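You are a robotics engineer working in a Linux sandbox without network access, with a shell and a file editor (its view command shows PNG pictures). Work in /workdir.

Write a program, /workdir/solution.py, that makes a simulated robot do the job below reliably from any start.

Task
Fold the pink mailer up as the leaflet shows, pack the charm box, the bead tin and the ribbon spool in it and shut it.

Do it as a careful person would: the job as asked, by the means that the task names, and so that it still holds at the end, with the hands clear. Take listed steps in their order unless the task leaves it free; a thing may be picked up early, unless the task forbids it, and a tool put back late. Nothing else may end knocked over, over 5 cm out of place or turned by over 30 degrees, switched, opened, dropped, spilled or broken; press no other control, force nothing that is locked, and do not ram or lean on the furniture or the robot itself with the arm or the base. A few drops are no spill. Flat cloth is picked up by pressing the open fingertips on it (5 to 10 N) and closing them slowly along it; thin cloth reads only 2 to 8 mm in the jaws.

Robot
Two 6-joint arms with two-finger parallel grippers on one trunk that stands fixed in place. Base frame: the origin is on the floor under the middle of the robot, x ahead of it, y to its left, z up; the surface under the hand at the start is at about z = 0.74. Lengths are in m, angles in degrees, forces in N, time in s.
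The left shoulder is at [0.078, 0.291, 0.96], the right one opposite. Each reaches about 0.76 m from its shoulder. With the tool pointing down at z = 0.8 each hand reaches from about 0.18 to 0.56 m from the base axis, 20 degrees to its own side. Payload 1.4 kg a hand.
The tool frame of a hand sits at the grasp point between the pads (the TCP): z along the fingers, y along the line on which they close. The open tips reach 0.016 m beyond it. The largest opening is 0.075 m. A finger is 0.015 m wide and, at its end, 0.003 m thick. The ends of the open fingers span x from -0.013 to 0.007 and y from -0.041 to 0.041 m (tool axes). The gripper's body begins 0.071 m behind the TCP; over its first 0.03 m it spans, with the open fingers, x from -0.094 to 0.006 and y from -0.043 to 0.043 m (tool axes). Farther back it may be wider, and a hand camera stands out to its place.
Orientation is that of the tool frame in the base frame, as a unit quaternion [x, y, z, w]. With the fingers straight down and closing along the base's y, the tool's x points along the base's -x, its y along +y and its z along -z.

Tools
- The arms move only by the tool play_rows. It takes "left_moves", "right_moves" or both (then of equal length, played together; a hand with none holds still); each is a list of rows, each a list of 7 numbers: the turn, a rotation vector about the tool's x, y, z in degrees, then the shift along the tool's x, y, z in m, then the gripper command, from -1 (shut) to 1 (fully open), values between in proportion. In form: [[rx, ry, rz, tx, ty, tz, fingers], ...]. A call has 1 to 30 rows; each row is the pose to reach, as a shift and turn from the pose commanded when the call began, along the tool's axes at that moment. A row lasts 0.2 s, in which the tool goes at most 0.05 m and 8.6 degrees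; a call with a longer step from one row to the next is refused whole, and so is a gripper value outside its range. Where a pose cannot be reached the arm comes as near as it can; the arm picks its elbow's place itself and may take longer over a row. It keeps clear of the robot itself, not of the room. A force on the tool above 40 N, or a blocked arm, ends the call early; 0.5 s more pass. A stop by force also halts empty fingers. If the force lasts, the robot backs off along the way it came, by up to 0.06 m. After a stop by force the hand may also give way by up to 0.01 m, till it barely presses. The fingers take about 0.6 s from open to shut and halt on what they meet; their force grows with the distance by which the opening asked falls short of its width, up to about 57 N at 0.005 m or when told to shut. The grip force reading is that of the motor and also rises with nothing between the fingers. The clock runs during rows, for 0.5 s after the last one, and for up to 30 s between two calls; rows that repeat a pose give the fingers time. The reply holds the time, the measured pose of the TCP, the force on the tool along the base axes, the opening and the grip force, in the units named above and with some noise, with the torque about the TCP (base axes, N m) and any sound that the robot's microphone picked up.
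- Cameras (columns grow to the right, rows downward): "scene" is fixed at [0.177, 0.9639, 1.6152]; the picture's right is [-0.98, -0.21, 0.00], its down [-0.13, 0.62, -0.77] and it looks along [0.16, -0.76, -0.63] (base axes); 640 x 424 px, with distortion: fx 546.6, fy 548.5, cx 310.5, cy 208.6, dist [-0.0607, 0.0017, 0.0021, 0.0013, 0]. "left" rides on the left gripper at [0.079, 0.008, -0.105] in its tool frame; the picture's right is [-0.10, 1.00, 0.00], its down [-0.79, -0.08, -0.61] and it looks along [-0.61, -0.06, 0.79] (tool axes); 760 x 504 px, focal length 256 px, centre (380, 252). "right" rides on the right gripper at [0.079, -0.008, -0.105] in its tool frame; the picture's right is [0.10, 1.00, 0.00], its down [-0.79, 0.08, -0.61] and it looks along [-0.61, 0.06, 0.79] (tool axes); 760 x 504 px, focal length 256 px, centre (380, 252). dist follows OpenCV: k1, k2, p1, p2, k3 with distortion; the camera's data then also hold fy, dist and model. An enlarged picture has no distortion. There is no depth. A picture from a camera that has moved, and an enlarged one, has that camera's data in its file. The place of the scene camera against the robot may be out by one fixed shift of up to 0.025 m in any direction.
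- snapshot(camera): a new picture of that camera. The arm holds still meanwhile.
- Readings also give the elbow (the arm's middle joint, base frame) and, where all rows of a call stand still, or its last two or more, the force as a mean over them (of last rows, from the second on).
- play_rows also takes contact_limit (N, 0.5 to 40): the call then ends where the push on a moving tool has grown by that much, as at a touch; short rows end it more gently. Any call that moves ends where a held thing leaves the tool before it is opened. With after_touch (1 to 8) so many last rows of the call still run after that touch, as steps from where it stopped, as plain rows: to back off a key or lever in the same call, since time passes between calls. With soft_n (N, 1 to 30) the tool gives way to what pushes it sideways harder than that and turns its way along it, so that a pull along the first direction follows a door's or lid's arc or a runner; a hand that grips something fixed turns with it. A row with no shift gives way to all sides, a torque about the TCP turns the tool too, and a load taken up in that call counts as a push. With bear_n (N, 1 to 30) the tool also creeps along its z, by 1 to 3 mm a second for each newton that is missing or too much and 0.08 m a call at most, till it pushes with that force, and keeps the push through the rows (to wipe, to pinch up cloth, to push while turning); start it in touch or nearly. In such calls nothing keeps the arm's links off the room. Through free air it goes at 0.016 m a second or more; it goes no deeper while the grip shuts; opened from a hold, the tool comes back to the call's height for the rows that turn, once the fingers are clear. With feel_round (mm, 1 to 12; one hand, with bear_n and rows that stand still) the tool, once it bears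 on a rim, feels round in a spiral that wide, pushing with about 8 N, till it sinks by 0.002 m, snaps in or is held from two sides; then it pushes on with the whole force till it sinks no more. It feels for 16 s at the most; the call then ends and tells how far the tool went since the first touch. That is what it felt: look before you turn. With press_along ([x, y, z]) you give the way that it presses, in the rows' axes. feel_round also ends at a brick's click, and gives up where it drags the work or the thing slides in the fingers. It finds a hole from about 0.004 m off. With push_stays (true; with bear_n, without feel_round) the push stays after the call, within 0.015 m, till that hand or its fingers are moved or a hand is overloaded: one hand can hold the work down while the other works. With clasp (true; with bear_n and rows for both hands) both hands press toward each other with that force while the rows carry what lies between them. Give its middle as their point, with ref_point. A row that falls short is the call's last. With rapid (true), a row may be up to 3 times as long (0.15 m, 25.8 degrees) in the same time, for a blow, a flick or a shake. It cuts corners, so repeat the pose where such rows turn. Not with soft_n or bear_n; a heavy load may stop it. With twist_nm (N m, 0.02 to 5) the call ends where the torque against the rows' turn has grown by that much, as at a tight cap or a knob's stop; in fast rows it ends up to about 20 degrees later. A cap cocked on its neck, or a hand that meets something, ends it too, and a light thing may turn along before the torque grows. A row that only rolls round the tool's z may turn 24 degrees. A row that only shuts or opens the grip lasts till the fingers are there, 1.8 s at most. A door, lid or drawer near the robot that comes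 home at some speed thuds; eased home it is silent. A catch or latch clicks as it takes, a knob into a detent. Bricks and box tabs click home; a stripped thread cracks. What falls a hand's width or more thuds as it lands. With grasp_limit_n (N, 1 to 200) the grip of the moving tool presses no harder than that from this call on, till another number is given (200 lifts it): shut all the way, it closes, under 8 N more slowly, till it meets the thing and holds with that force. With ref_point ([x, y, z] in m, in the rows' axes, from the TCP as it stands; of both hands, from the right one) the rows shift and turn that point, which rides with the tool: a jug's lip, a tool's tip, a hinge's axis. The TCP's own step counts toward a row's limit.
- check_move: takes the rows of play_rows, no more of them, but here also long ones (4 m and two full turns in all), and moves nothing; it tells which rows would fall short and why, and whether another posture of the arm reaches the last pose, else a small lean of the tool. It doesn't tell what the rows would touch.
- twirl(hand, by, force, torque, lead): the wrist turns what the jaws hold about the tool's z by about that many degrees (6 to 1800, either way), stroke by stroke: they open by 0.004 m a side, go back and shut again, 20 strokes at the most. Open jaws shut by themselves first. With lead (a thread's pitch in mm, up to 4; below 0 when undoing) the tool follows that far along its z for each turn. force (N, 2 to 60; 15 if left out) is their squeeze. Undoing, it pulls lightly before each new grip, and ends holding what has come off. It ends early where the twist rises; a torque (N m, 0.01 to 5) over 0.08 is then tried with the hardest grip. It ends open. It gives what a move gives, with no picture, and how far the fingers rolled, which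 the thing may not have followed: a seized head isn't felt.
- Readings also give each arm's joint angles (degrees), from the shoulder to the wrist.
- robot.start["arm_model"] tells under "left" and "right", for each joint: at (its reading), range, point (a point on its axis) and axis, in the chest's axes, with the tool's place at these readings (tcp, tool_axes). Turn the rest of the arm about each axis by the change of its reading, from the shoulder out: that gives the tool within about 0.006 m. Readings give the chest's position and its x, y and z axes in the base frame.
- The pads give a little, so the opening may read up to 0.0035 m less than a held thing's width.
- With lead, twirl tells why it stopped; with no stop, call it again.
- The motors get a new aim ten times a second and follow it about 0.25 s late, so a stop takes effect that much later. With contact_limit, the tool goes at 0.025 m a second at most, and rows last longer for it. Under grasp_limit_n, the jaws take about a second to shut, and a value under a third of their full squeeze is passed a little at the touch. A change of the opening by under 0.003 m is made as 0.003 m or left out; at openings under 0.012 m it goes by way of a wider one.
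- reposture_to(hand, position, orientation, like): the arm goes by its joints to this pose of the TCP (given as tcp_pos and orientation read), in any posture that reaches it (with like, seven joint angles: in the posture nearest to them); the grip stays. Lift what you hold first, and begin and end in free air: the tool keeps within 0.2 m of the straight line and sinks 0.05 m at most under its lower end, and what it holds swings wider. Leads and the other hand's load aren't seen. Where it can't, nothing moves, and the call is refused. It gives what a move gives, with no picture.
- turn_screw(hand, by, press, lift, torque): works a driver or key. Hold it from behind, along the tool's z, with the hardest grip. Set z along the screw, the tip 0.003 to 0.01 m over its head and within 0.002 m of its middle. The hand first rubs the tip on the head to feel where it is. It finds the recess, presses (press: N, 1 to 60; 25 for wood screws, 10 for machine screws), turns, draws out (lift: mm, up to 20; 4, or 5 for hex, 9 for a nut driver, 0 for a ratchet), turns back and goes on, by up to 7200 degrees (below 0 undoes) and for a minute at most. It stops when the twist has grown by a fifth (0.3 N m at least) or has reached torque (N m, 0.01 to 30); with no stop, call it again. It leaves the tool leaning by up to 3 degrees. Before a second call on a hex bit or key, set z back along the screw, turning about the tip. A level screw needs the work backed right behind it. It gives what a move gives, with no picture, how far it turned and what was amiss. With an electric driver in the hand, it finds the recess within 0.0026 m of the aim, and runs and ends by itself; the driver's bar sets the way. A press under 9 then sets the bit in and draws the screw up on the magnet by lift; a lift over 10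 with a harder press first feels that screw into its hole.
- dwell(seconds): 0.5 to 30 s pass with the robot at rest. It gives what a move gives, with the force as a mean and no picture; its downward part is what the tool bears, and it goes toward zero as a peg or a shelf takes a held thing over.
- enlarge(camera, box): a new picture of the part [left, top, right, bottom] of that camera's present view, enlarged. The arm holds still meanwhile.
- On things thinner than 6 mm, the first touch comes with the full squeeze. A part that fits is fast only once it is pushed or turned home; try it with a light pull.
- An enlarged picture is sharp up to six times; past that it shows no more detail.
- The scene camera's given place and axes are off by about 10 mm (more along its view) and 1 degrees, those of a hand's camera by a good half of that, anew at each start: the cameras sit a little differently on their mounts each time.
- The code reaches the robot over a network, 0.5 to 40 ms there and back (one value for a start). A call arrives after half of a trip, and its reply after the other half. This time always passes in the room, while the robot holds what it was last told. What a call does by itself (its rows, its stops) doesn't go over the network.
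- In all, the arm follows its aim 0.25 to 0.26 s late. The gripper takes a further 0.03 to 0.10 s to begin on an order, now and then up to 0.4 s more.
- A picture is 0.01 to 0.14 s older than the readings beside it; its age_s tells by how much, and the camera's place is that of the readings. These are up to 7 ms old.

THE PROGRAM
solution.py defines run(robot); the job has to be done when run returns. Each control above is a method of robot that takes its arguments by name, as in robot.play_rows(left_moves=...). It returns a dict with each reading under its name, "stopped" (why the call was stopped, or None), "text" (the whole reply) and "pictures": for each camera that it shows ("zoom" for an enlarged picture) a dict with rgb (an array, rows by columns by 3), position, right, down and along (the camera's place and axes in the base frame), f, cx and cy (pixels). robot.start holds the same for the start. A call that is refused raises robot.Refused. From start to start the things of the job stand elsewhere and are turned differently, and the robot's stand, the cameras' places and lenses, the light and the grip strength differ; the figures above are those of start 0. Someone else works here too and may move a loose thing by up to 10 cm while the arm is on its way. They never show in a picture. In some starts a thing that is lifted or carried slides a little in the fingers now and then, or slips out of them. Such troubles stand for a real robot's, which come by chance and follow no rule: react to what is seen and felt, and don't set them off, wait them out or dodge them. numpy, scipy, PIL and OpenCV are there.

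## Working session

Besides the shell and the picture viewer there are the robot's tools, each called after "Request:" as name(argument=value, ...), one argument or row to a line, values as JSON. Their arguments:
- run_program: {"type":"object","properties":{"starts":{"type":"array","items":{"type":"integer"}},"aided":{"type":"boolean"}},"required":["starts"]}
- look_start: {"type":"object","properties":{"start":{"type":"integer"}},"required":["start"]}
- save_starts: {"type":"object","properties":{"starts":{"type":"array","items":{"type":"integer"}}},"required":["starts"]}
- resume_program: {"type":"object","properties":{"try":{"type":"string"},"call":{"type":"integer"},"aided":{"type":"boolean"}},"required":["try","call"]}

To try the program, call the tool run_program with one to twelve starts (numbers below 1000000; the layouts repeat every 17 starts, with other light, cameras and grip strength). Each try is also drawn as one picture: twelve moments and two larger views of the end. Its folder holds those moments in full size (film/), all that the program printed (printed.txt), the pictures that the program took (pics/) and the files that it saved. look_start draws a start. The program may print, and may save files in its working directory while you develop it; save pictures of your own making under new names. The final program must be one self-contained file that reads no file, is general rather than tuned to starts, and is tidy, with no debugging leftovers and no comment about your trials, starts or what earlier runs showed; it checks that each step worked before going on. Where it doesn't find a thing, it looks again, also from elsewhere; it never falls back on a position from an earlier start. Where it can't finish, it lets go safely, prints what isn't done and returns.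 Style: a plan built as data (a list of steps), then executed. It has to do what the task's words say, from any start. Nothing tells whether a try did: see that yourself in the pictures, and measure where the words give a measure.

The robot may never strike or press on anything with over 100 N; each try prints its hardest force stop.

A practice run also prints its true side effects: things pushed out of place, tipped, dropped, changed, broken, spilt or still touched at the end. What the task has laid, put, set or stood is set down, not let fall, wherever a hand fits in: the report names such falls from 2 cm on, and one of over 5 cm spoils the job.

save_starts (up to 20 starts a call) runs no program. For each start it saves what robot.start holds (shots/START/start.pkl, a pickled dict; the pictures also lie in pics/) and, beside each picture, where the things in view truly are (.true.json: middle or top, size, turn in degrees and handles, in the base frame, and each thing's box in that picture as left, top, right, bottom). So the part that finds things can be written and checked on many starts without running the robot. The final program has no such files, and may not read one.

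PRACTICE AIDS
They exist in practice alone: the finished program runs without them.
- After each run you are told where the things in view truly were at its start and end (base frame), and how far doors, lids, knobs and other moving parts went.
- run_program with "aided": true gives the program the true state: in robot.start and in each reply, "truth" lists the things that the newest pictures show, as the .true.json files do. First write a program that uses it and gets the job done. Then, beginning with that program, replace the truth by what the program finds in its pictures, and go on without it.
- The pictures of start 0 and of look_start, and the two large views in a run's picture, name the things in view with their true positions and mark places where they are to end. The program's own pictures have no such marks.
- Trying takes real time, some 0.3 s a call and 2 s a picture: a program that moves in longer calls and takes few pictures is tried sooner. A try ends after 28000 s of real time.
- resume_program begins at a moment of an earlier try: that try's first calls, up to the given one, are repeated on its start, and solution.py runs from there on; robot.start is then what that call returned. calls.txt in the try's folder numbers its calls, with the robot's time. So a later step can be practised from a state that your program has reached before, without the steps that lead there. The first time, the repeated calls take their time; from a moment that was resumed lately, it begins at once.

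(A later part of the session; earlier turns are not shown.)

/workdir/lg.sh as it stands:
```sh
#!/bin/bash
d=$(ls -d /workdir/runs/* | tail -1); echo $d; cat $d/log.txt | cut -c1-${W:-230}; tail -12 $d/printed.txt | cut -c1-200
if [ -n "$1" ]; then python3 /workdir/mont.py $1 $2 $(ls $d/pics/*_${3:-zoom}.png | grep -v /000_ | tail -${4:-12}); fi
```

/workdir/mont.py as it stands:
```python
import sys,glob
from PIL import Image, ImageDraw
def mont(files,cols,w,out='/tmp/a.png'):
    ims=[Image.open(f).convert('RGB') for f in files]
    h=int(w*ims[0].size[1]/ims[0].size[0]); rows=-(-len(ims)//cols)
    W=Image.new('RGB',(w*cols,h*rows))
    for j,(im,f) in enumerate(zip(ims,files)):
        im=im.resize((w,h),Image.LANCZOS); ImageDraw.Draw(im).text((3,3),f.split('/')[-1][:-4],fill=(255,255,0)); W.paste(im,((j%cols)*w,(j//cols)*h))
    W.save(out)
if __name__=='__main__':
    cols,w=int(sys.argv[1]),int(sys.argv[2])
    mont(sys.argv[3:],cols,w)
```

```bash
cd /workdir; ./lg.sh | sed 's/ F \[[^]]*\]//; s/ w0.0//'
```

```text
/workdir/runs/043_start3
194 held    l [-27.4  57.2  25.3] aim+ [ 1 -1 -5] felt [  8.1  -1.5 -10.3] | box [2 8 1] 0 0 BW=16 FW=144 LFE=-21 RFE=-21
198 rest    l [-95.1  70.1 107.9] aim+ [2 0 2] felt [-0.  -0.1  0.5] | box [ 3  7 19] 0 17 BW=16 FW=85 LFE=-8 RFE=-8
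== saved fw at call 198
206 hold    l [-13.1  42.6  -2.9] aim+ [ 8 -2  6] felt [  0.9  -0.4 -14.4] | box [ 69 -13   1] -6 0 BW=16 FW=93 LFE=-7
208 under   r [ 194.5 -114.1    9. ] aim+ [-3  1  0] felt [ 0.1  0.1 -0.1] | box [ 6 10  1] 2 0 BW=16 FW=91 LFE=-7
210 24 0.7  r [ 188.2 -112.5   30.5] aim+ [1 2 1] felt [0.2 0.7 0.6] | box [ 7 11  4] 3 2 BW=19 FW=91 LFE=-7 RLW=2
212 34 0.5  r [ 182.9 -111.1   51.6] aim+ [-1  3  1] felt [-0.3  0.8  0.1] | box [ 7 12  8] 3 4 BW=22 FW=93 LFE=-7 LOW=2 RLW=4
214 42 0.3  r [ 174.4 -110.4   72.7] aim+ [-3  5  1] felt [-0.2  1.4 -0.4] | box [ 7 12 13] 3 8 BW=24 FW=97 LFE=-7 LOW=2 RLW=5
216 50 1.1  r [ 164.4 -109.5   87.6] aim+ [-5  6  2] felt [-1.1  1.2 -0.2] | box [ 4 14 16] 2 10 BW=26 FW=101 LFE=-7 LOW=3 RLW=6
218 58 1.8  r [ 149.6 -104.9   97.9] aim+ [-1  3  2] felt [-1.4  0.4  0.9] | box [ 0 24 19] -1 12 BW=26 FW=103 LFE=-7 LOW=4 RFE=-8 RLW=6
220 66 1.6  r [ 132.3 -101.4  110.7] aim+ [0 2 1] felt [-1.   1.   0.9] | box [-2 34 22] -4 16 BW=27 FW=106 LFE=-7 LOW=3 RFE=-8 RLW=6
222 74 1.3  r [113.5 -97.9 120.3] aim+ [1 2 1] felt [-1.   0.9  0.5] | box [-5 44 24] -7 19 BW=28 FW=108 LFE=-7 LOW=2 RFE=-8 RLW=6
224 82 1.1  r [ 92.  -93.9 127.8] aim+ [2 1 1] felt [-0.9  0.4  0.5] | box [-3 58 26] -11 24 BW=28 FW=110 LFE=-7 RFE=-8 RLW=6
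226 92 0.3  r [ 66.9 -90.8 129.8] aim+ [5 1 3] felt [-0.   0.8  0.1] | box [12 57 18] -9 16 BW=16 FW=87 LFE=-7 RFE=-8
228 96 0.1  r [ 52.9 -90.8 131.5] aim+ [1 1 1] felt [-0.   0.2 -0. ] | box [12 57 19] -9 17 BW=16 FW=86 LFE=-7 RFE=-8
231 back    r [ 172.8 -103.7   70.2] aim+ [ 1 -2 -1] felt [ 0.2 -0.3  0.3] | box [12 57 19] -9 17 BW=16 FW=86 LFE=-7 RFE=-8
CRASH Trouble('the left hand cannot reach [ 0.502 -0.104  0.838]') [('solution.py', 21), ('e_hands.py', 24), ('b_arm.py', 196), ('b_arm.py', 155), ('b_arm.py', 142)]
```

```bash
cd /workdir; ls; ls runs | tail -5; wc -l src/*.py dev/*.py; cat src/a_geom.py src/b_arm.py
```

```text
ba0.py
cal0.py
cal1.py
cal2.py
dev
dry.sh
fr.py
geo0.py
lg.sh
mont.py
pics
rect0.py
runs
shots
solution.py
src
start0
t_guess.py
039_start3
040_start3
041_start3
042_start3
043_start3
  100 src/a_geom.py
  216 src/b_arm.py
   53 src/c_box.py
   96 src/c_vision.py
  105 src/d_blank.py
   77 src/e_hands.py
   72 dev/bot.py
   90 dev/dv.py
   22 dev/fit_body.py
   33 dev/fit_body2.py
   23 dev/fit_body3.py
   42 dev/fit_body4.py
   52 dev/kin.py
   23 dev/layouts.py
  138 dev/plan.py
   56 dev/vis0.py
 1198 total
import cv2
import numpy as np
from scipy.ndimage import map_coordinates
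from scipy.optimize import least_squares
from scipy.spatial.transform import Rotation

SIDES = ("left", "right")
TABLE = 0.740
X, Y, Z = np.eye(3)


class Trouble(Exception):
    """A step did not come out as it should."""


# ---------------------------------------------------------------- geometry

def unit(v):
    v = np.asarray(v, float)
    return v / np.linalg.norm(v)


def sin(degrees):
    return np.sin(np.radians(degrees))


def cos(degrees):
    return np.cos(np.radians(degrees))


def pose(R=None, p=(0, 0, 0)):
    T = np.eye(4)
    if R is not None:
        T[:3, :3] = R
    T[:3, 3] = p
    return T


def inv(T):
    return pose(T[:3, :3].T, -T[:3, :3].T @ T[:3, 3])


def app(T, points):
    return np.asarray(points, float) @ T[:3, :3].T + T[:3, 3]


def app_each(poses, point):
    return (np.asarray(poses) @ np.r_[point, 1])[:, :3]


def rot(axis, degrees):
    x, y, z = unit(axis)
    K = np.array([[0, -z, y], [z, 0, -x], [-y, x, 0]])
    return np.eye(3) + sin(degrees) * K + (1 - cos(degrees)) * K @ K


def about(point, axis, degrees):
    R = rot(axis, degrees)
    return pose(R, point - R @ np.asarray(point, float))


def rotvec(R):
    return Rotation.from_matrix(R).as_rotvec()


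def nudge(v):
    """The pose of a turn v[:3] (degrees) and a shift v[3:] (mm)."""
    return pose(Rotation.from_rotvec(v[:3], degrees=True).as_matrix(), np.asarray(v[3:]) / 1000)


def frame(z, x):
    """Axes with the given z, and an x as near the given one as may be."""
    z, x = unit(z), np.asarray(x, float)
    x = unit(x - z * (x @ z))
    return np.column_stack([x, np.cross(z, x), z])


def between(A, B, t):
    turn = Rotation.from_rotvec(t * rotvec(A[:3, :3].T @ B[:3, :3])).as_matrix()
    return pose(A[:3, :3] @ turn, A[:3, 3] + t * (B[:3, 3] - A[:3, 3]))


def apart(A, B):
    """Distance and angle between two poses."""
    return np.linalg.norm(A[:3, 3] - B[:3, 3]), np.degrees(np.linalg.norm(rotvec(A[:3, :3].T @ B[:3, :3])))


def on_table(x, y, yaw):
    return pose(rot(Z, yaw), (x, y, TABLE))


def heading(T):
    return np.degrees(np.arctan2(T[1, 0], T[0, 0]))


def downward(p, yaw=0.0, pitch=0.0, roll=0.0):
    """A tool pose with the fingers down, then leant forward (pitch) and to the left (roll), and turned."""
    return pose(rot(Z, yaw) @ rot(Y, -pitch) @ rot(X, roll) @ frame(-Z, -X), p)


# ---------------------------------------------------------------- arms

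JOINTS = [0, 1, 3, 4, 5, 6]
JOINT_LAG = np.array([0.2, 0.75, 0.55, 0.45, 0.45, 0.38])   # degrees by which friction holds each joint back
STIFFNESS = np.array([80, 80, 80, 10, 10, 10])              # N m per radian
MOST_GIVE = (0.114, 18.5)                                   # with more than this (m, degrees) an arm counts as blocked
BACKLASH = np.array([0.16, 0.03, 0.0, 0.0, 0.0, 0.05])      # degrees by which each link trails its motor
# Expected spread of what is calibrated: camera mount, arm base, joint zeros, sag per N m.
SPREAD = np.array([0.8, 0.8, 0.8, 8, 8, 14, 0.3, 0.3, 0.3, 5, 5, 3, 1, 1, 1.5, 2, 1.5, 1, 0.1, 0.15, 0.4, 0.4])


class Arm:
    """Kinematics of one arm, with the difference between where it reads and where it truly is."""

    def __init__(self, start, side):
        model = start["arm_model"][side]
        chest = pose(None, (0, 0, start["chest position"][2]))
        self.side = side
        self.rest = np.array(model["at"])[JOINTS]
        self.limits = np.array(model["range"])[JOINTS]
        self.points = app(chest, np.array(model["point"])[JOINTS])
        self.axes = np.array([unit(a) for a in np.array(model["axis"])[JOINTS]])
        self.tool = pose(frame(model["tool_axes"][2], model["tool_axes"][0]), app(chest, model["tcp"]))
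        self.command = self.reading(start)
        self.given_mount = inv(self.command) @ Picture(start["pictures"][side]).pose
        self.q = self.wanted = self.solve(self.command, self.rest)[0]
        self.lead = np.zeros(6)
        self.push = np.zeros(3)
        self.trailing = np.zeros(6)
        self.opening = start[side + "_gripper_width"]
        self.calibrate(np.zeros(len(SPREAD)))

    def calibrate(self, values):
        self.values = values
        self.mount = self.given_mount @ nudge(values[:6])
        self.base = pose(None, self.points[0]) @ nudge(values[6:12]) @ pose(None, -self.points[0])
        self.zeros = values[12:18]
        self.sag = np.r_[0, values[18:22], 0]

    def reading(self, reply):
        return pose(Rotation.from_quat(reply[self.side + "_orientation"]).as_matrix(), reply[self.side + "_tcp_pos"])

    def chain(self, q):
        """The tool's pose, and a point and the direction of each joint's axis."""
        T, points, axes = np.eye(4), [], []
        for point, axis, turn in zip(self.points, self.axes, q - self.rest):
            points.append(app(T, point))
            axes.append(T[:3, :3] @ axis)
            T = T @ about(point, axis, turn)
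        return T @ self.tool, np.array(points), np.array(axes)

    def solve(self, T, q):
        """Joint angles near q that read as the pose T, and by how much they miss it."""
        q = np.array(q, float)
        for _ in range(30):
            now, points, axes = self.chain(q)
            miss = np.r_[T[:3, 3] - now[:3, 3], 0.2 * rotvec(T[:3, :3] @ now[:3, :3].T)]
            if np.linalg.norm(miss) < 2e-5:
                break
            J = np.vstack([np.cross(axes, now[:3, 3] - points).T, 0.2 * axes.T])
            step = np.linalg.solve(J.T @ J + 1e-5 * np.eye(6), J.T @ miss)
            q += np.degrees(step * min(1, 0.4 / np.abs(step).max()))
            q[2] = np.clip(q[2], 1, 178)
        return q, np.linalg.norm(miss)

    def weight(self, q):
        """The torque that the links' weight puts on each joint."""
        T, points, axes = self.chain(q)
        middles = np.vstack([(points[1:4] + points[2:5]) / 2, app(T, [(-0.044, 0, -0.15), (-0.035, 0, -0.085)])])
        pull = np.outer([1.4, 1.0, 0.45, 0.4, 0.7], -9.8 * Z)
        torques = np.einsum("jlk,jk->jl", np.cross(middles[None] - points[:, None], pull[None]), axes)
        return (torques * np.triu(np.ones((6, 5)), -1)).sum(1)

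    def true_pose(self, q, trailing=0.0, weight=None):
        weight = self.weight(q) if weight is None else weight
        return self.base @ self.chain(q + self.zeros + self.sag * weight - BACKLASH * trailing)[0]

    def joints_for(self, T, near):
        """The readings at which the tool truly has the pose T, and the degrees left to the nearest joint stop."""
        q, miss = self.solve(inv(self.base) @ T, near + self.zeros)
        q = q - self.zeros - self.sag * self.weight(q)
        room = np.minimum(q - self.limits[:, 0], self.limits[:, 1] - q)
        room[2] -= 15
        return q, (room.min() if miss < 1e-3 else -90.0)

    def give(self, q, force):
        """The degrees by which the joints give way when the fingertips push with this force."""
        T, points, axes = self.chain(q)
        return np.degrees(np.cross(axes, app(T, (0, 0, 0.016)) - points) @ force / STIFFNESS)

    def felt(self):
        """The force with which the fingertips push, as the joints' give tells it."""
        T, points, axes = self.chain(self.q)
        levers = np.cross(axes, app(T, (0, 0, 0.016)) - points) / (STIFFNESS * JOINT_LAG)[:, None]
        return self.push + np.linalg.lstsq(levers, np.radians(self.wanted - self.q) / JOINT_LAG, rcond=None)[0]

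    def room(self, T):
        bearing = np.degrees(np.arctan2(*(T[:2, 3] - self.points[0, :2])[::-1]))
        return self.joints_for(T, np.array([bearing * self.axes[0, 2], 30, 100, 50, 90, 0]))[1]

    @property
    def pose(self):
        return self.true_pose(self.q, self.trailing)

    @property
    def aim(self):
        return self.true_pose(self.wanted)


class Rig:
    """The robot, moved in true poses of the tools."""

    def __init__(self, robot):
        self.robot = robot
        self.reply = robot.start
        self.arms = {side: Arm(robot.start, side) for side in SIDES}

    def call(self, name, **arguments):
        reply = getattr(self.robot, name)(**arguments)
        if "clock" in reply:
            self.reply = reply
            for arm in self.arms.values():
                arm.q = arm.solve(arm.reading(reply), np.array(reply[arm.side + "_joint angles"])[JOINTS])[0]
        return reply

    def force(self, side):
        return np.array(self.reply.get(side + "_mean force", self.reply[side + "_contact_force"]))

    def width(self, side):
        return self.reply[side + "_gripper_width"]

    def plan_rows(self, arm, path, pushes, step):
        """For each row on the way through the poses of path: joints wanted, their lead, the push and the command."""
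        rows, last, q, lead, pushed, command = [], arm.aim, arm.wanted, arm.lead, arm.push, arm.command
        for goal, push in zip(path, np.broadcast_to(pushes, (len(path), 3))):
            distance, angle = apart(last, goal)
            change = np.linalg.norm(push - pushed)
            count = int(np.ceil(max((distance + 0.002 * change) / step, (angle + change) / min(6.0, 400 * step), 1e-3)))
            for t in np.arange(1, count + 1) / count:
                new, room = arm.joints_for(between(last, goal, t), q)
                if room < -6:
                    raise Trouble(f"the {arm.side} hand cannot reach {np.round(goal[:3, 3], 3)}")
                force = pushed + t * (push - pushed)
                lead = np.clip(lead + 2 * (new - q), -JOINT_LAG, JOINT_LAG)
                q = new
                force = force / max(1, *np.divide(apart(arm.chain(q)[0], arm.chain(q + arm.give(q, force))[0]), MOST_GIVE))
                before, command = command, arm.chain(q + lead + arm.give(q, force))[0]
                parts = int(max(np.divide(apart(before, command), (0.045, 8)))) + 1
                rows += [(q, lead, force, between(before, command, (k + 1) / parts)) for k in range(parts)]
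            last, pushed = goal, push
        return rows

    def move(self, paths, pushes=None, step=0.03, opening=None, linger=0, **options):
        """Take the hands along their paths (side: poses), pushing as told (side: forces). Tells if it was stopped."""
        plans = {side: self.plan_rows(self.arms[side], np.reshape(path, (-1, 4, 4)), (pushes or {}).get(side, 0.0), step)
                 for side, path in paths.items()}
        count = max(map(len, plans.values())) + linger
        for side, plan in plans.items():
            plan += plan[-1:] * (count - len(plan))
            if opening is not None and not self.arms[side].push[2] < -10:
                self.arms[side].opening = opening
        for first in range(0, count, 30):
            parts = {side: plan[first:first + 30] for side, plan in plans.items()}
            moves = {side + "_moves": self.as_rows(self.arms[side], part) for side, part in parts.items()}
            check = self.call("check_move", **moves)["text"]
            if "fall short" in check:
                raise Trouble(check)
            stopped = self.call("play_rows", **moves, **options)["stopped"]
            for side, part in parts.items():
                self.note_command(self.arms[side], part, stopped)
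            if stopped:
                return True
        return False

    @staticmethod
    def as_rows(arm, part):
        fingers = float(np.clip(arm.opening / 0.0375 - 1, -1, 1))
        steps = [inv(arm.command) @ row[-1] for row in part]
        return [[*np.degrees(rotvec(T[:3, :3])).tolist(), *T[:3, 3].tolist(), fingers] for T in steps]

    def note_command(self, arm, part, stopped):
        """After a stop the command lies on the rows' line, as far along as the tool got."""
        if stopped:
            commands = [arm.command] + [row[-1] for row in part]
            line = [between(a, b, t) for a, b in zip(commands, commands[1:]) for t in np.linspace(0, 1, 21)]
            here = arm.reading(self.reply)
            arm.command = min(line, key=lambda T: np.dot(apart(T, here), (1, 0.002)))
            if "the measured one" in self.reply["text"]:
                arm.command = here
            arm.wanted, arm.lead, arm.push = arm.solve(arm.command, arm.q)[0], np.zeros(6), np.zeros(3)
        else:
            arm.wanted, arm.lead, arm.push, arm.command = part[-1]
        arm.trailing = arm.lead / JOINT_LAG

    def go(self, side, path, push=0.0, **options):
        return self.move({side: path}, {side: push}, **options)

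    def shift(self, side, by, **options):
        return self.go(side, pose(None, by) @ self.arms[side].aim, **options)

    def fingers(self, side, opening, **options):
        arm = self.arms[side]
        self.go(side, arm.aim, arm.push, opening=opening, linger=2, **options)
        return self.width(side)

    def look(self, side, box=None):
        """A picture from a hand's camera, with the calibrated pose of that camera."""
        if box is None:
            picture = Picture(self.call("snapshot", camera=side)["pictures"][side])
        else:
            picture = Picture(self.call("enlarge", camera=side, box=box)["pictures"]["zoom"])
        arm = self.arms[side]
        picture.pose = arm.pose @ arm.mount
        return picture
```

```bash
cd /workdir; cat src/c_box.py src/e_hands.py; cat dev/dv.py; cat dry.sh lg.sh
```

```text
# ---------------------------------------------------------------- the mailer
# Its axes: origin on the table under the middle of its floor, x from the front wall to the lid, y to the left.

CARD = 0.003
SIGN = {"left": 1, "right": -1}


def mirrored(half):
    return half + [(x, -y) for x, y in half[::-1]]


def make_panels():
    """For each panel: its parent, its crease, and its corners in the flat blank, counter-clockwise."""
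    table = [("floor", None, (0, 0), (1, 0), mirrored([(59, 93.3), (-59, 93.3)])),
             ("front wall", "floor", (-59, 0), (-1, 0), mirrored([(-59, 90), (-120.8, 90)])),
             ("back wall", "floor", (59, 0), (1, 0), mirrored([(121.5, 90), (59, 90)])),
             ("lid", "back wall", (122.2, 0), (1, 0), mirrored([(234, 82.3), (122.2, 82.3)])),
             ("tuck flap", "lid", (234, 0), (1, 0), mirrored([(291, 56.8), (286, 69), (272.2, 76.7), (234, 76.7)]))]
    ear = [(61.4, 90), (118.7, 90), (116.8, 118.5), (103, 143.4), (65.4, 143.4)]
    for side, s in SIGN.items():
        for name, parent, crease, corners in (
                ("front ear", "front wall", (-90, 90), [(-x, y) for x, y in ear[::-1]]),
                ("back ear", "back wall", (90, 90), ear),
                ("outer wall", "floor", (0, 93.3), [(-59.8, 93.3), (59.8, 93.3), (59.8, 156.3), (-59.8, 156.3)]),
                ("wall top", side + " outer wall", (0, 156.3), [(-56, 156.3), (56, 156.3), (56, 163.3), (-56, 163.3)]),
                ("inner wall", side + " wall top", (0, 163.3), [(-55.6, 163.3), (55.6, 163.3), (52.8, 222.3), (-52.8, 222.3)]),
                ("lid wing", "lid", (175, 82.3), [(122.5, 82.3), (227.6, 82.3), (209.4, 134.7), (171.4, 134.7), (153.2, 123.5),
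                                                  (137.6, 110.4), (127.2, 96.8)])):
            table.append((f"{side} {name}", parent, (crease[0], s * crease[1]), (0, s), [(x, s * y) for x, y in corners[::s]]))
    return {name: Panel(parent, crease, out, corners) for name, parent, crease, out, corners in table}


class Panel:
    """Its own axes: origin in the middle of its crease, x away from the crease, z out of its inner face."""

    def __init__(self, parent, crease, out, corners):
        self.parent = parent
        self.flat = pose(frame(Z, (*out, 0)), (*np.divide(crease, 1000), CARD / 2))
        self.corners = app(inv(self.flat), np.c_[np.divide(corners, 1000), np.full(len(corners), CARD / 2)])


PANELS = make_panels()


def fold(angles):
    """The pose of each panel in the mailer's axes, with the creases at these angles (0 where none is given)."""
    poses, moved = {}, {None: np.eye(4)}
    for name, panel in PANELS.items():
        poses[name] = moved[panel.parent] @ panel.flat @ pose(rot(Y, -angles.get(name, 0.0)))
        moved[name] = poses[name] @ inv(panel.flat)
    return poses


# ---------------------------------------------------------------- what the hands can do to the mailer

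TIP = (0, 0, 0.016)


class Bench(Rig):
    """The robot at the mailer, whose pose is self.M. Points, directions and forces are given in the mailer's axes."""

    holder = None

    def hand(self, point, z, x, at=TIP):
        """The tool's pose that has its point `at` on `point`, its z along z and its x about along x."""
        R = frame(z, x)
        return self.M @ pose(R, np.asarray(point, float) - R @ at)

    def vec(self, v):
        return np.asarray(v, float) @ self.M[:3, :3].T

    def tip(self, side, at=TIP):
        return app(inv(self.M) @ self.arms[side].pose, at)

    def hold(self, side, point, z, x, force):
        T = self.hand(point, z, x)
        self.go(side, [pose(None, 0.08 * Z) @ T, pose(None, 0.008 * Z) @ T], opening=0)
        self.go(side, T, -3 * Z, step=0.01)
        self.go(side, T, -force * Z, linger=1)
        self.holder = side, force

    def unhold(self, side, rise=0.08):
        T = self.arms[side].aim
        self.go(side, [T, pose(None, rise * Z) @ T])
        self.holder = None

    def work(self, side, path, pushes=0.0, **options):
        """Move one hand, pushing as told; a hand that holds the mailer down leans against that push."""
        path = np.reshape(path, (-1, 4, 4))
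        paths, pushes = {side: path}, {side: self.vec(np.broadcast_to(pushes, (len(path), 3)))}
        if self.holder:
            other, force = self.holder
            paths[other], pushes[other] = self.arms[other].aim, -force * Z - 0.5 * pushes[side][-1] * (1, 1, 0)
        return self.move(paths, pushes, **options)

    def follow(self, side, poses, ways, force, most=12.0, stride=0.010, trace=None):
        """Push a panel along a path of poses, each time with the force that it took last, along that pose's way.
        Returns the forces felt, by the index of the pose that was reached."""
        arm, tips, felt, reached = self.arms[side], app_each(poses, TIP), [], 0
        length = np.r_[0, np.cumsum(np.linalg.norm(np.diff(tips, axis=0), axis=1))]
        for _ in range(int(length[-1] / stride) + 12):
            goal = min(np.searchsorted(length, length[reached] + stride), len(poses) - 1)
            self.work(side, poses[goal], force * ways[reached], step=0.015)
            reached = np.linalg.norm(tips - app(arm.pose, TIP), axis=1).argmin()
            force = float(np.clip(arm.felt() @ self.vec(ways[reached]), 0, most))
            felt.append((reached, force))
            if trace:
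                trace(reached, force)
            if length[-1] - length[reached] < 0.003 or force == most:
                break
        return np.array(felt)

    def drag(self, goal):
        """Press on both inner walls and slide the mailer. The fingers slip a third of the way, so they go farther."""
        spots = {side: (0, 0.2 * s, CARD) for side, s in SIGN.items()}

        def on(side, M, height=0.0):
            p = app(M, spots[side]) + height * Z
            out = (p - self.arms[side].points[0]) * (1, 1, 0)
            z = -Z + unit(out) * np.interp(np.linalg.norm(out), (0.42, 0.66), (0, 0.9))
            R = frame(z, -out)
            return pose(R, p - R @ TIP)

        M = self.M
        ends = [between(M, goal, t) for t in np.linspace(0, 1.45, 9)[1:]]
        self.move({side: [on(side, M, 0.1), on(side, M, 0.01)] for side in SIDES}, opening=0)
        self.move({side: on(side, M) for side in SIDES}, {side: -5 * Z for side in SIDES}, linger=1)
        pushes = {side: [-5 * Z + 2 * unit(on(side, b)[:3, 3] - on(side, a)[:3, 3]) for a, b in zip([M] + ends, ends)] for side in SIDES}
        self.move({side: [on(side, T) for T in ends] for side in SIDES}, pushes, step=0.015, linger=2)
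        self.move({side: [on(side, ends[-1]), on(side, ends[-1], 0.1)] for side in SIDES})
import sys,glob,pickle,os
for _f in sorted(glob.glob('/workdir/src/*.py')): exec(compile(open(_f).read(),_f,'exec'),globals())
np.set_printoptions(suppress=True,linewidth=200)
SH={'front wall':'FW','back wall':'BW','lid':'LID'}
class Dev(Bench):
    n=0; truth=None
    def call(s,name,**kw):
        if s.robot is None: return dry_call(s,name,kw)
        r=Bench.call(s,name,**kw); s.n+=1
        if 'truth' in r: s.truth=r['truth']
        if name in('play_rows','reposture_to'):
            for l in r['text'].split('\n'):
                if not l.startswith(('clock','left_','right_','chest','stops so','left joints','right joints')): print('    !',s.n,l[:200].replace('the force on the tool changed by as much as was asked; the commanded pose now lies on the row\'s line, as far along as the tool got','touch'))
        return r
    def __getstate__(s):
        d=dict(s.__dict__); d.pop('robot'); d['reply']={k:v for k,v in d['reply'].items() if k!='pictures'}; return d
    def save(s,name):
        if not DRY: pickle.dump(s,open(f'state_{name}.pkl','wb')); print(f'== saved {name} at call {s.n}')
    def T(s): return {t['name']:t for t in (s.truth or [])}
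    def angs(s):
        if DRY: return __import__('collections').defaultdict(lambda:45)
        sh=lambda n:SH.get(n[12:],''.join(w[0] for w in n.split()[2:]).upper())
        return {sh(n):t['now'] for n,t in sorted(s.T().items()) if 'now' in t}
    def trueM(s):
        m=s.T()['pink mailer']; return on_table(*m['centre'][:2],m['yaw']+90)
    def rep(s,k,tag='',pt=(0,0,.016),only=None):
        if DRY: return
        a=s.arms[k]; I=inv(s.M); p=app(I@a.pose,pt)*1000; e=app(I@a.aim,pt)*1000-p; m=s.T().get('pink mailer',{'centre':[0,0,0],'yaw':0,'tilt':0})
        c=app(I,m['centre'])*1000
        print(f'{s.n:3d} {tag:8s}{k[0]}',np.round(p,1),'aim+',np.round(e).astype(int),'F',np.round(-I[:3,:3]@s.force(k),1),'felt',np.round(I[:3,:3]@a.felt(),1),f'w{s.width(k)*1000:.1f}','| box',np.round(c).astype(int),round(m['yaw']+90-heading(s.M)),m['tilt'],' '.join(f'{n}={v:.0f}' for n,v in s.angs().items() if (abs(v)>1.5 if only is None else n in only)))
    def note_command(s,arm,part,stopped):
        Bench.note_command(s,arm,part,stopped)
        if DRY: arm.q=arm.wanted
    def scene(s,half=0.2,at=(0.03,0,0.05)):
        if DRY: return
        sc=s.sc; pts=sc.project(app(s.M,np.array(at)+half*np.array([(1,0,0),(-1,0,0),(0,1,0),(0,-1,0)])))
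        c=pts.mean(0); w=np.abs(pts-c).max(); 
        s.call('enlarge',camera='scene',box=[int(max(0,c[0]-w)),int(max(0,c[1]-w*.66)),int(min(639,c[0]+w)),int(min(423,c[1]+w*.66))])
def quiet():
    if not DRY: sys.stdout=open('log.txt','w',buffering=1)
DRY=bool(os.environ.get('DRY'))
def guarded(f):
    def run(robot):
        quiet()
        try: f(robot)
        except Exception as e:
            import traceback; tb=traceback.extract_tb(e.__traceback__)
            print('CRASH',repr(e)[:300],[(os.path.basename(t.filename),t.lineno) for t in tb][1:])
    return run
def dry_call(s,name,kw):
    s.n+=1
    if name=='play_rows':
        import plan
        L={}
        for k,a in s.arms.items():
            rows=kw.get(k+'_moves'); L[k]=np.array([a.command@nudge(np.r_[r[:3],np.array(r[3:6])*1000]) for r in rows] if rows else [a.command]*len(next(v for n,v in kw.items() if n.endswith('_moves'))))
        worst={}
        for i in range(len(L['left'])):
            g,far,room,q=plan.gaps('left',L['left'][i:i+1],s.arms['left'].opening,np.eye(4),{},('right',L['right'][i],s.arms['right'].opening))
            g2,far2,room2,_=plan.gaps('right',L['right'][i:i+1],s.arms['right'].opening,np.eye(4),{})
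            for n,d,f in (('hands',g['other'][0],far),('plateL',g['plate'][0],far),('plateR',g2['plate'][0],far2)):
                if d.min()<worst.get(n,(0.008,))[0]: worst[n]=(d.min(),f[d.argmin()],i)
            for n,r in (('roomL',room[0]),('roomR',room2[0])):
                if r/1000<worst.get(n,(0.005,))[0]: worst[n]=(r/1000,0,i)
        if worst:
            import traceback; ln=[t.lineno for t in traceback.extract_stack() if t.filename.endswith('solution.py')]
            print('   dry',s.n,'line',ln,' '.join(f'{n}:{d*1000:.0f}@{f*1000:.0f}r{i}' for n,(d,f,i) in worst.items()))
    return {'text':'','stopped':None}
def load(robot,run,name):
    s=pickle.load(open(f'/workdir/runs/{run}/state_{name}.pkl','rb')); s.robot=robot
    for a in s.arms.values(): a.__dict__.setdefault('push',np.zeros(3))
    return s
def tool(M,point,z,x,at=(0,0,.016)):
    R=frame(z,x); return M@pose(R,np.asarray(point,float)-R@at)
def relocate(b,k):
    p=b.look(k); C=fit_flat(p,b.M)
    if C is None: print('   relocate failed'); return b.M
    M=p.pose@inv(C); print('   relocated',np.round(app(inv(b.M),M[:3,3])*1000,1),round(heading(M)-heading(b.M),1)); 
    b.M=on_table(M[0,3],M[1,3],heading(M)); return b.M
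def truthM(b):
    T=b.T(); A=[];B=[]
    for n,p in (('front wall',(-59,0)),('back wall',(59,0)),('left outer wall',(0,93.3)),('right outer wall',(0,-93.3))):
        if 'pink mailer '+n in T: A.append(p);B.append(T['pink mailer '+n]['pivot'][:2])
    A=np.array(A+[(0,0)])/1000;B=np.array(B+[T['pink mailer']['centre'][:2]]); a=A-A.mean(0); c=B-B.mean(0)
    yaw=np.degrees(np.arctan2((a[:,0]*c[:,1]-a[:,1]*c[:,0]).sum(),(a*c).sum())) if len(A)>2 else T['pink mailer']['yaw']+90
    return on_table(*(B.mean(0)-rot(Z,yaw)[:2,:2]@A.mean(0)),yaw)
def sync(b):
    if DRY: return b.M
    if not hasattr(b,'off'): b.off=b.M@inv(truthM(b))
    b.M=b.off@truthM(b); return b.M
#!/bin/bash
cd /workdir; DRY=1 python3 -c "
import runpy; runpy.run_path('/workdir/solution.py')['run'](None)" 2>&1 | tail -${1:-25}
#!/bin/bash
d=$(ls -d /workdir/runs/* | tail -1); echo $d; cat $d/log.txt | cut -c1-${W:-230}; tail -12 $d/printed.txt | cut -c1-200
if [ -n "$1" ]; then python3 /workdir/mont.py $1 $2 $(ls $d/pics/*_${3:-zoom}.png | grep -v /000_ | tail -${4:-12}); fi
```

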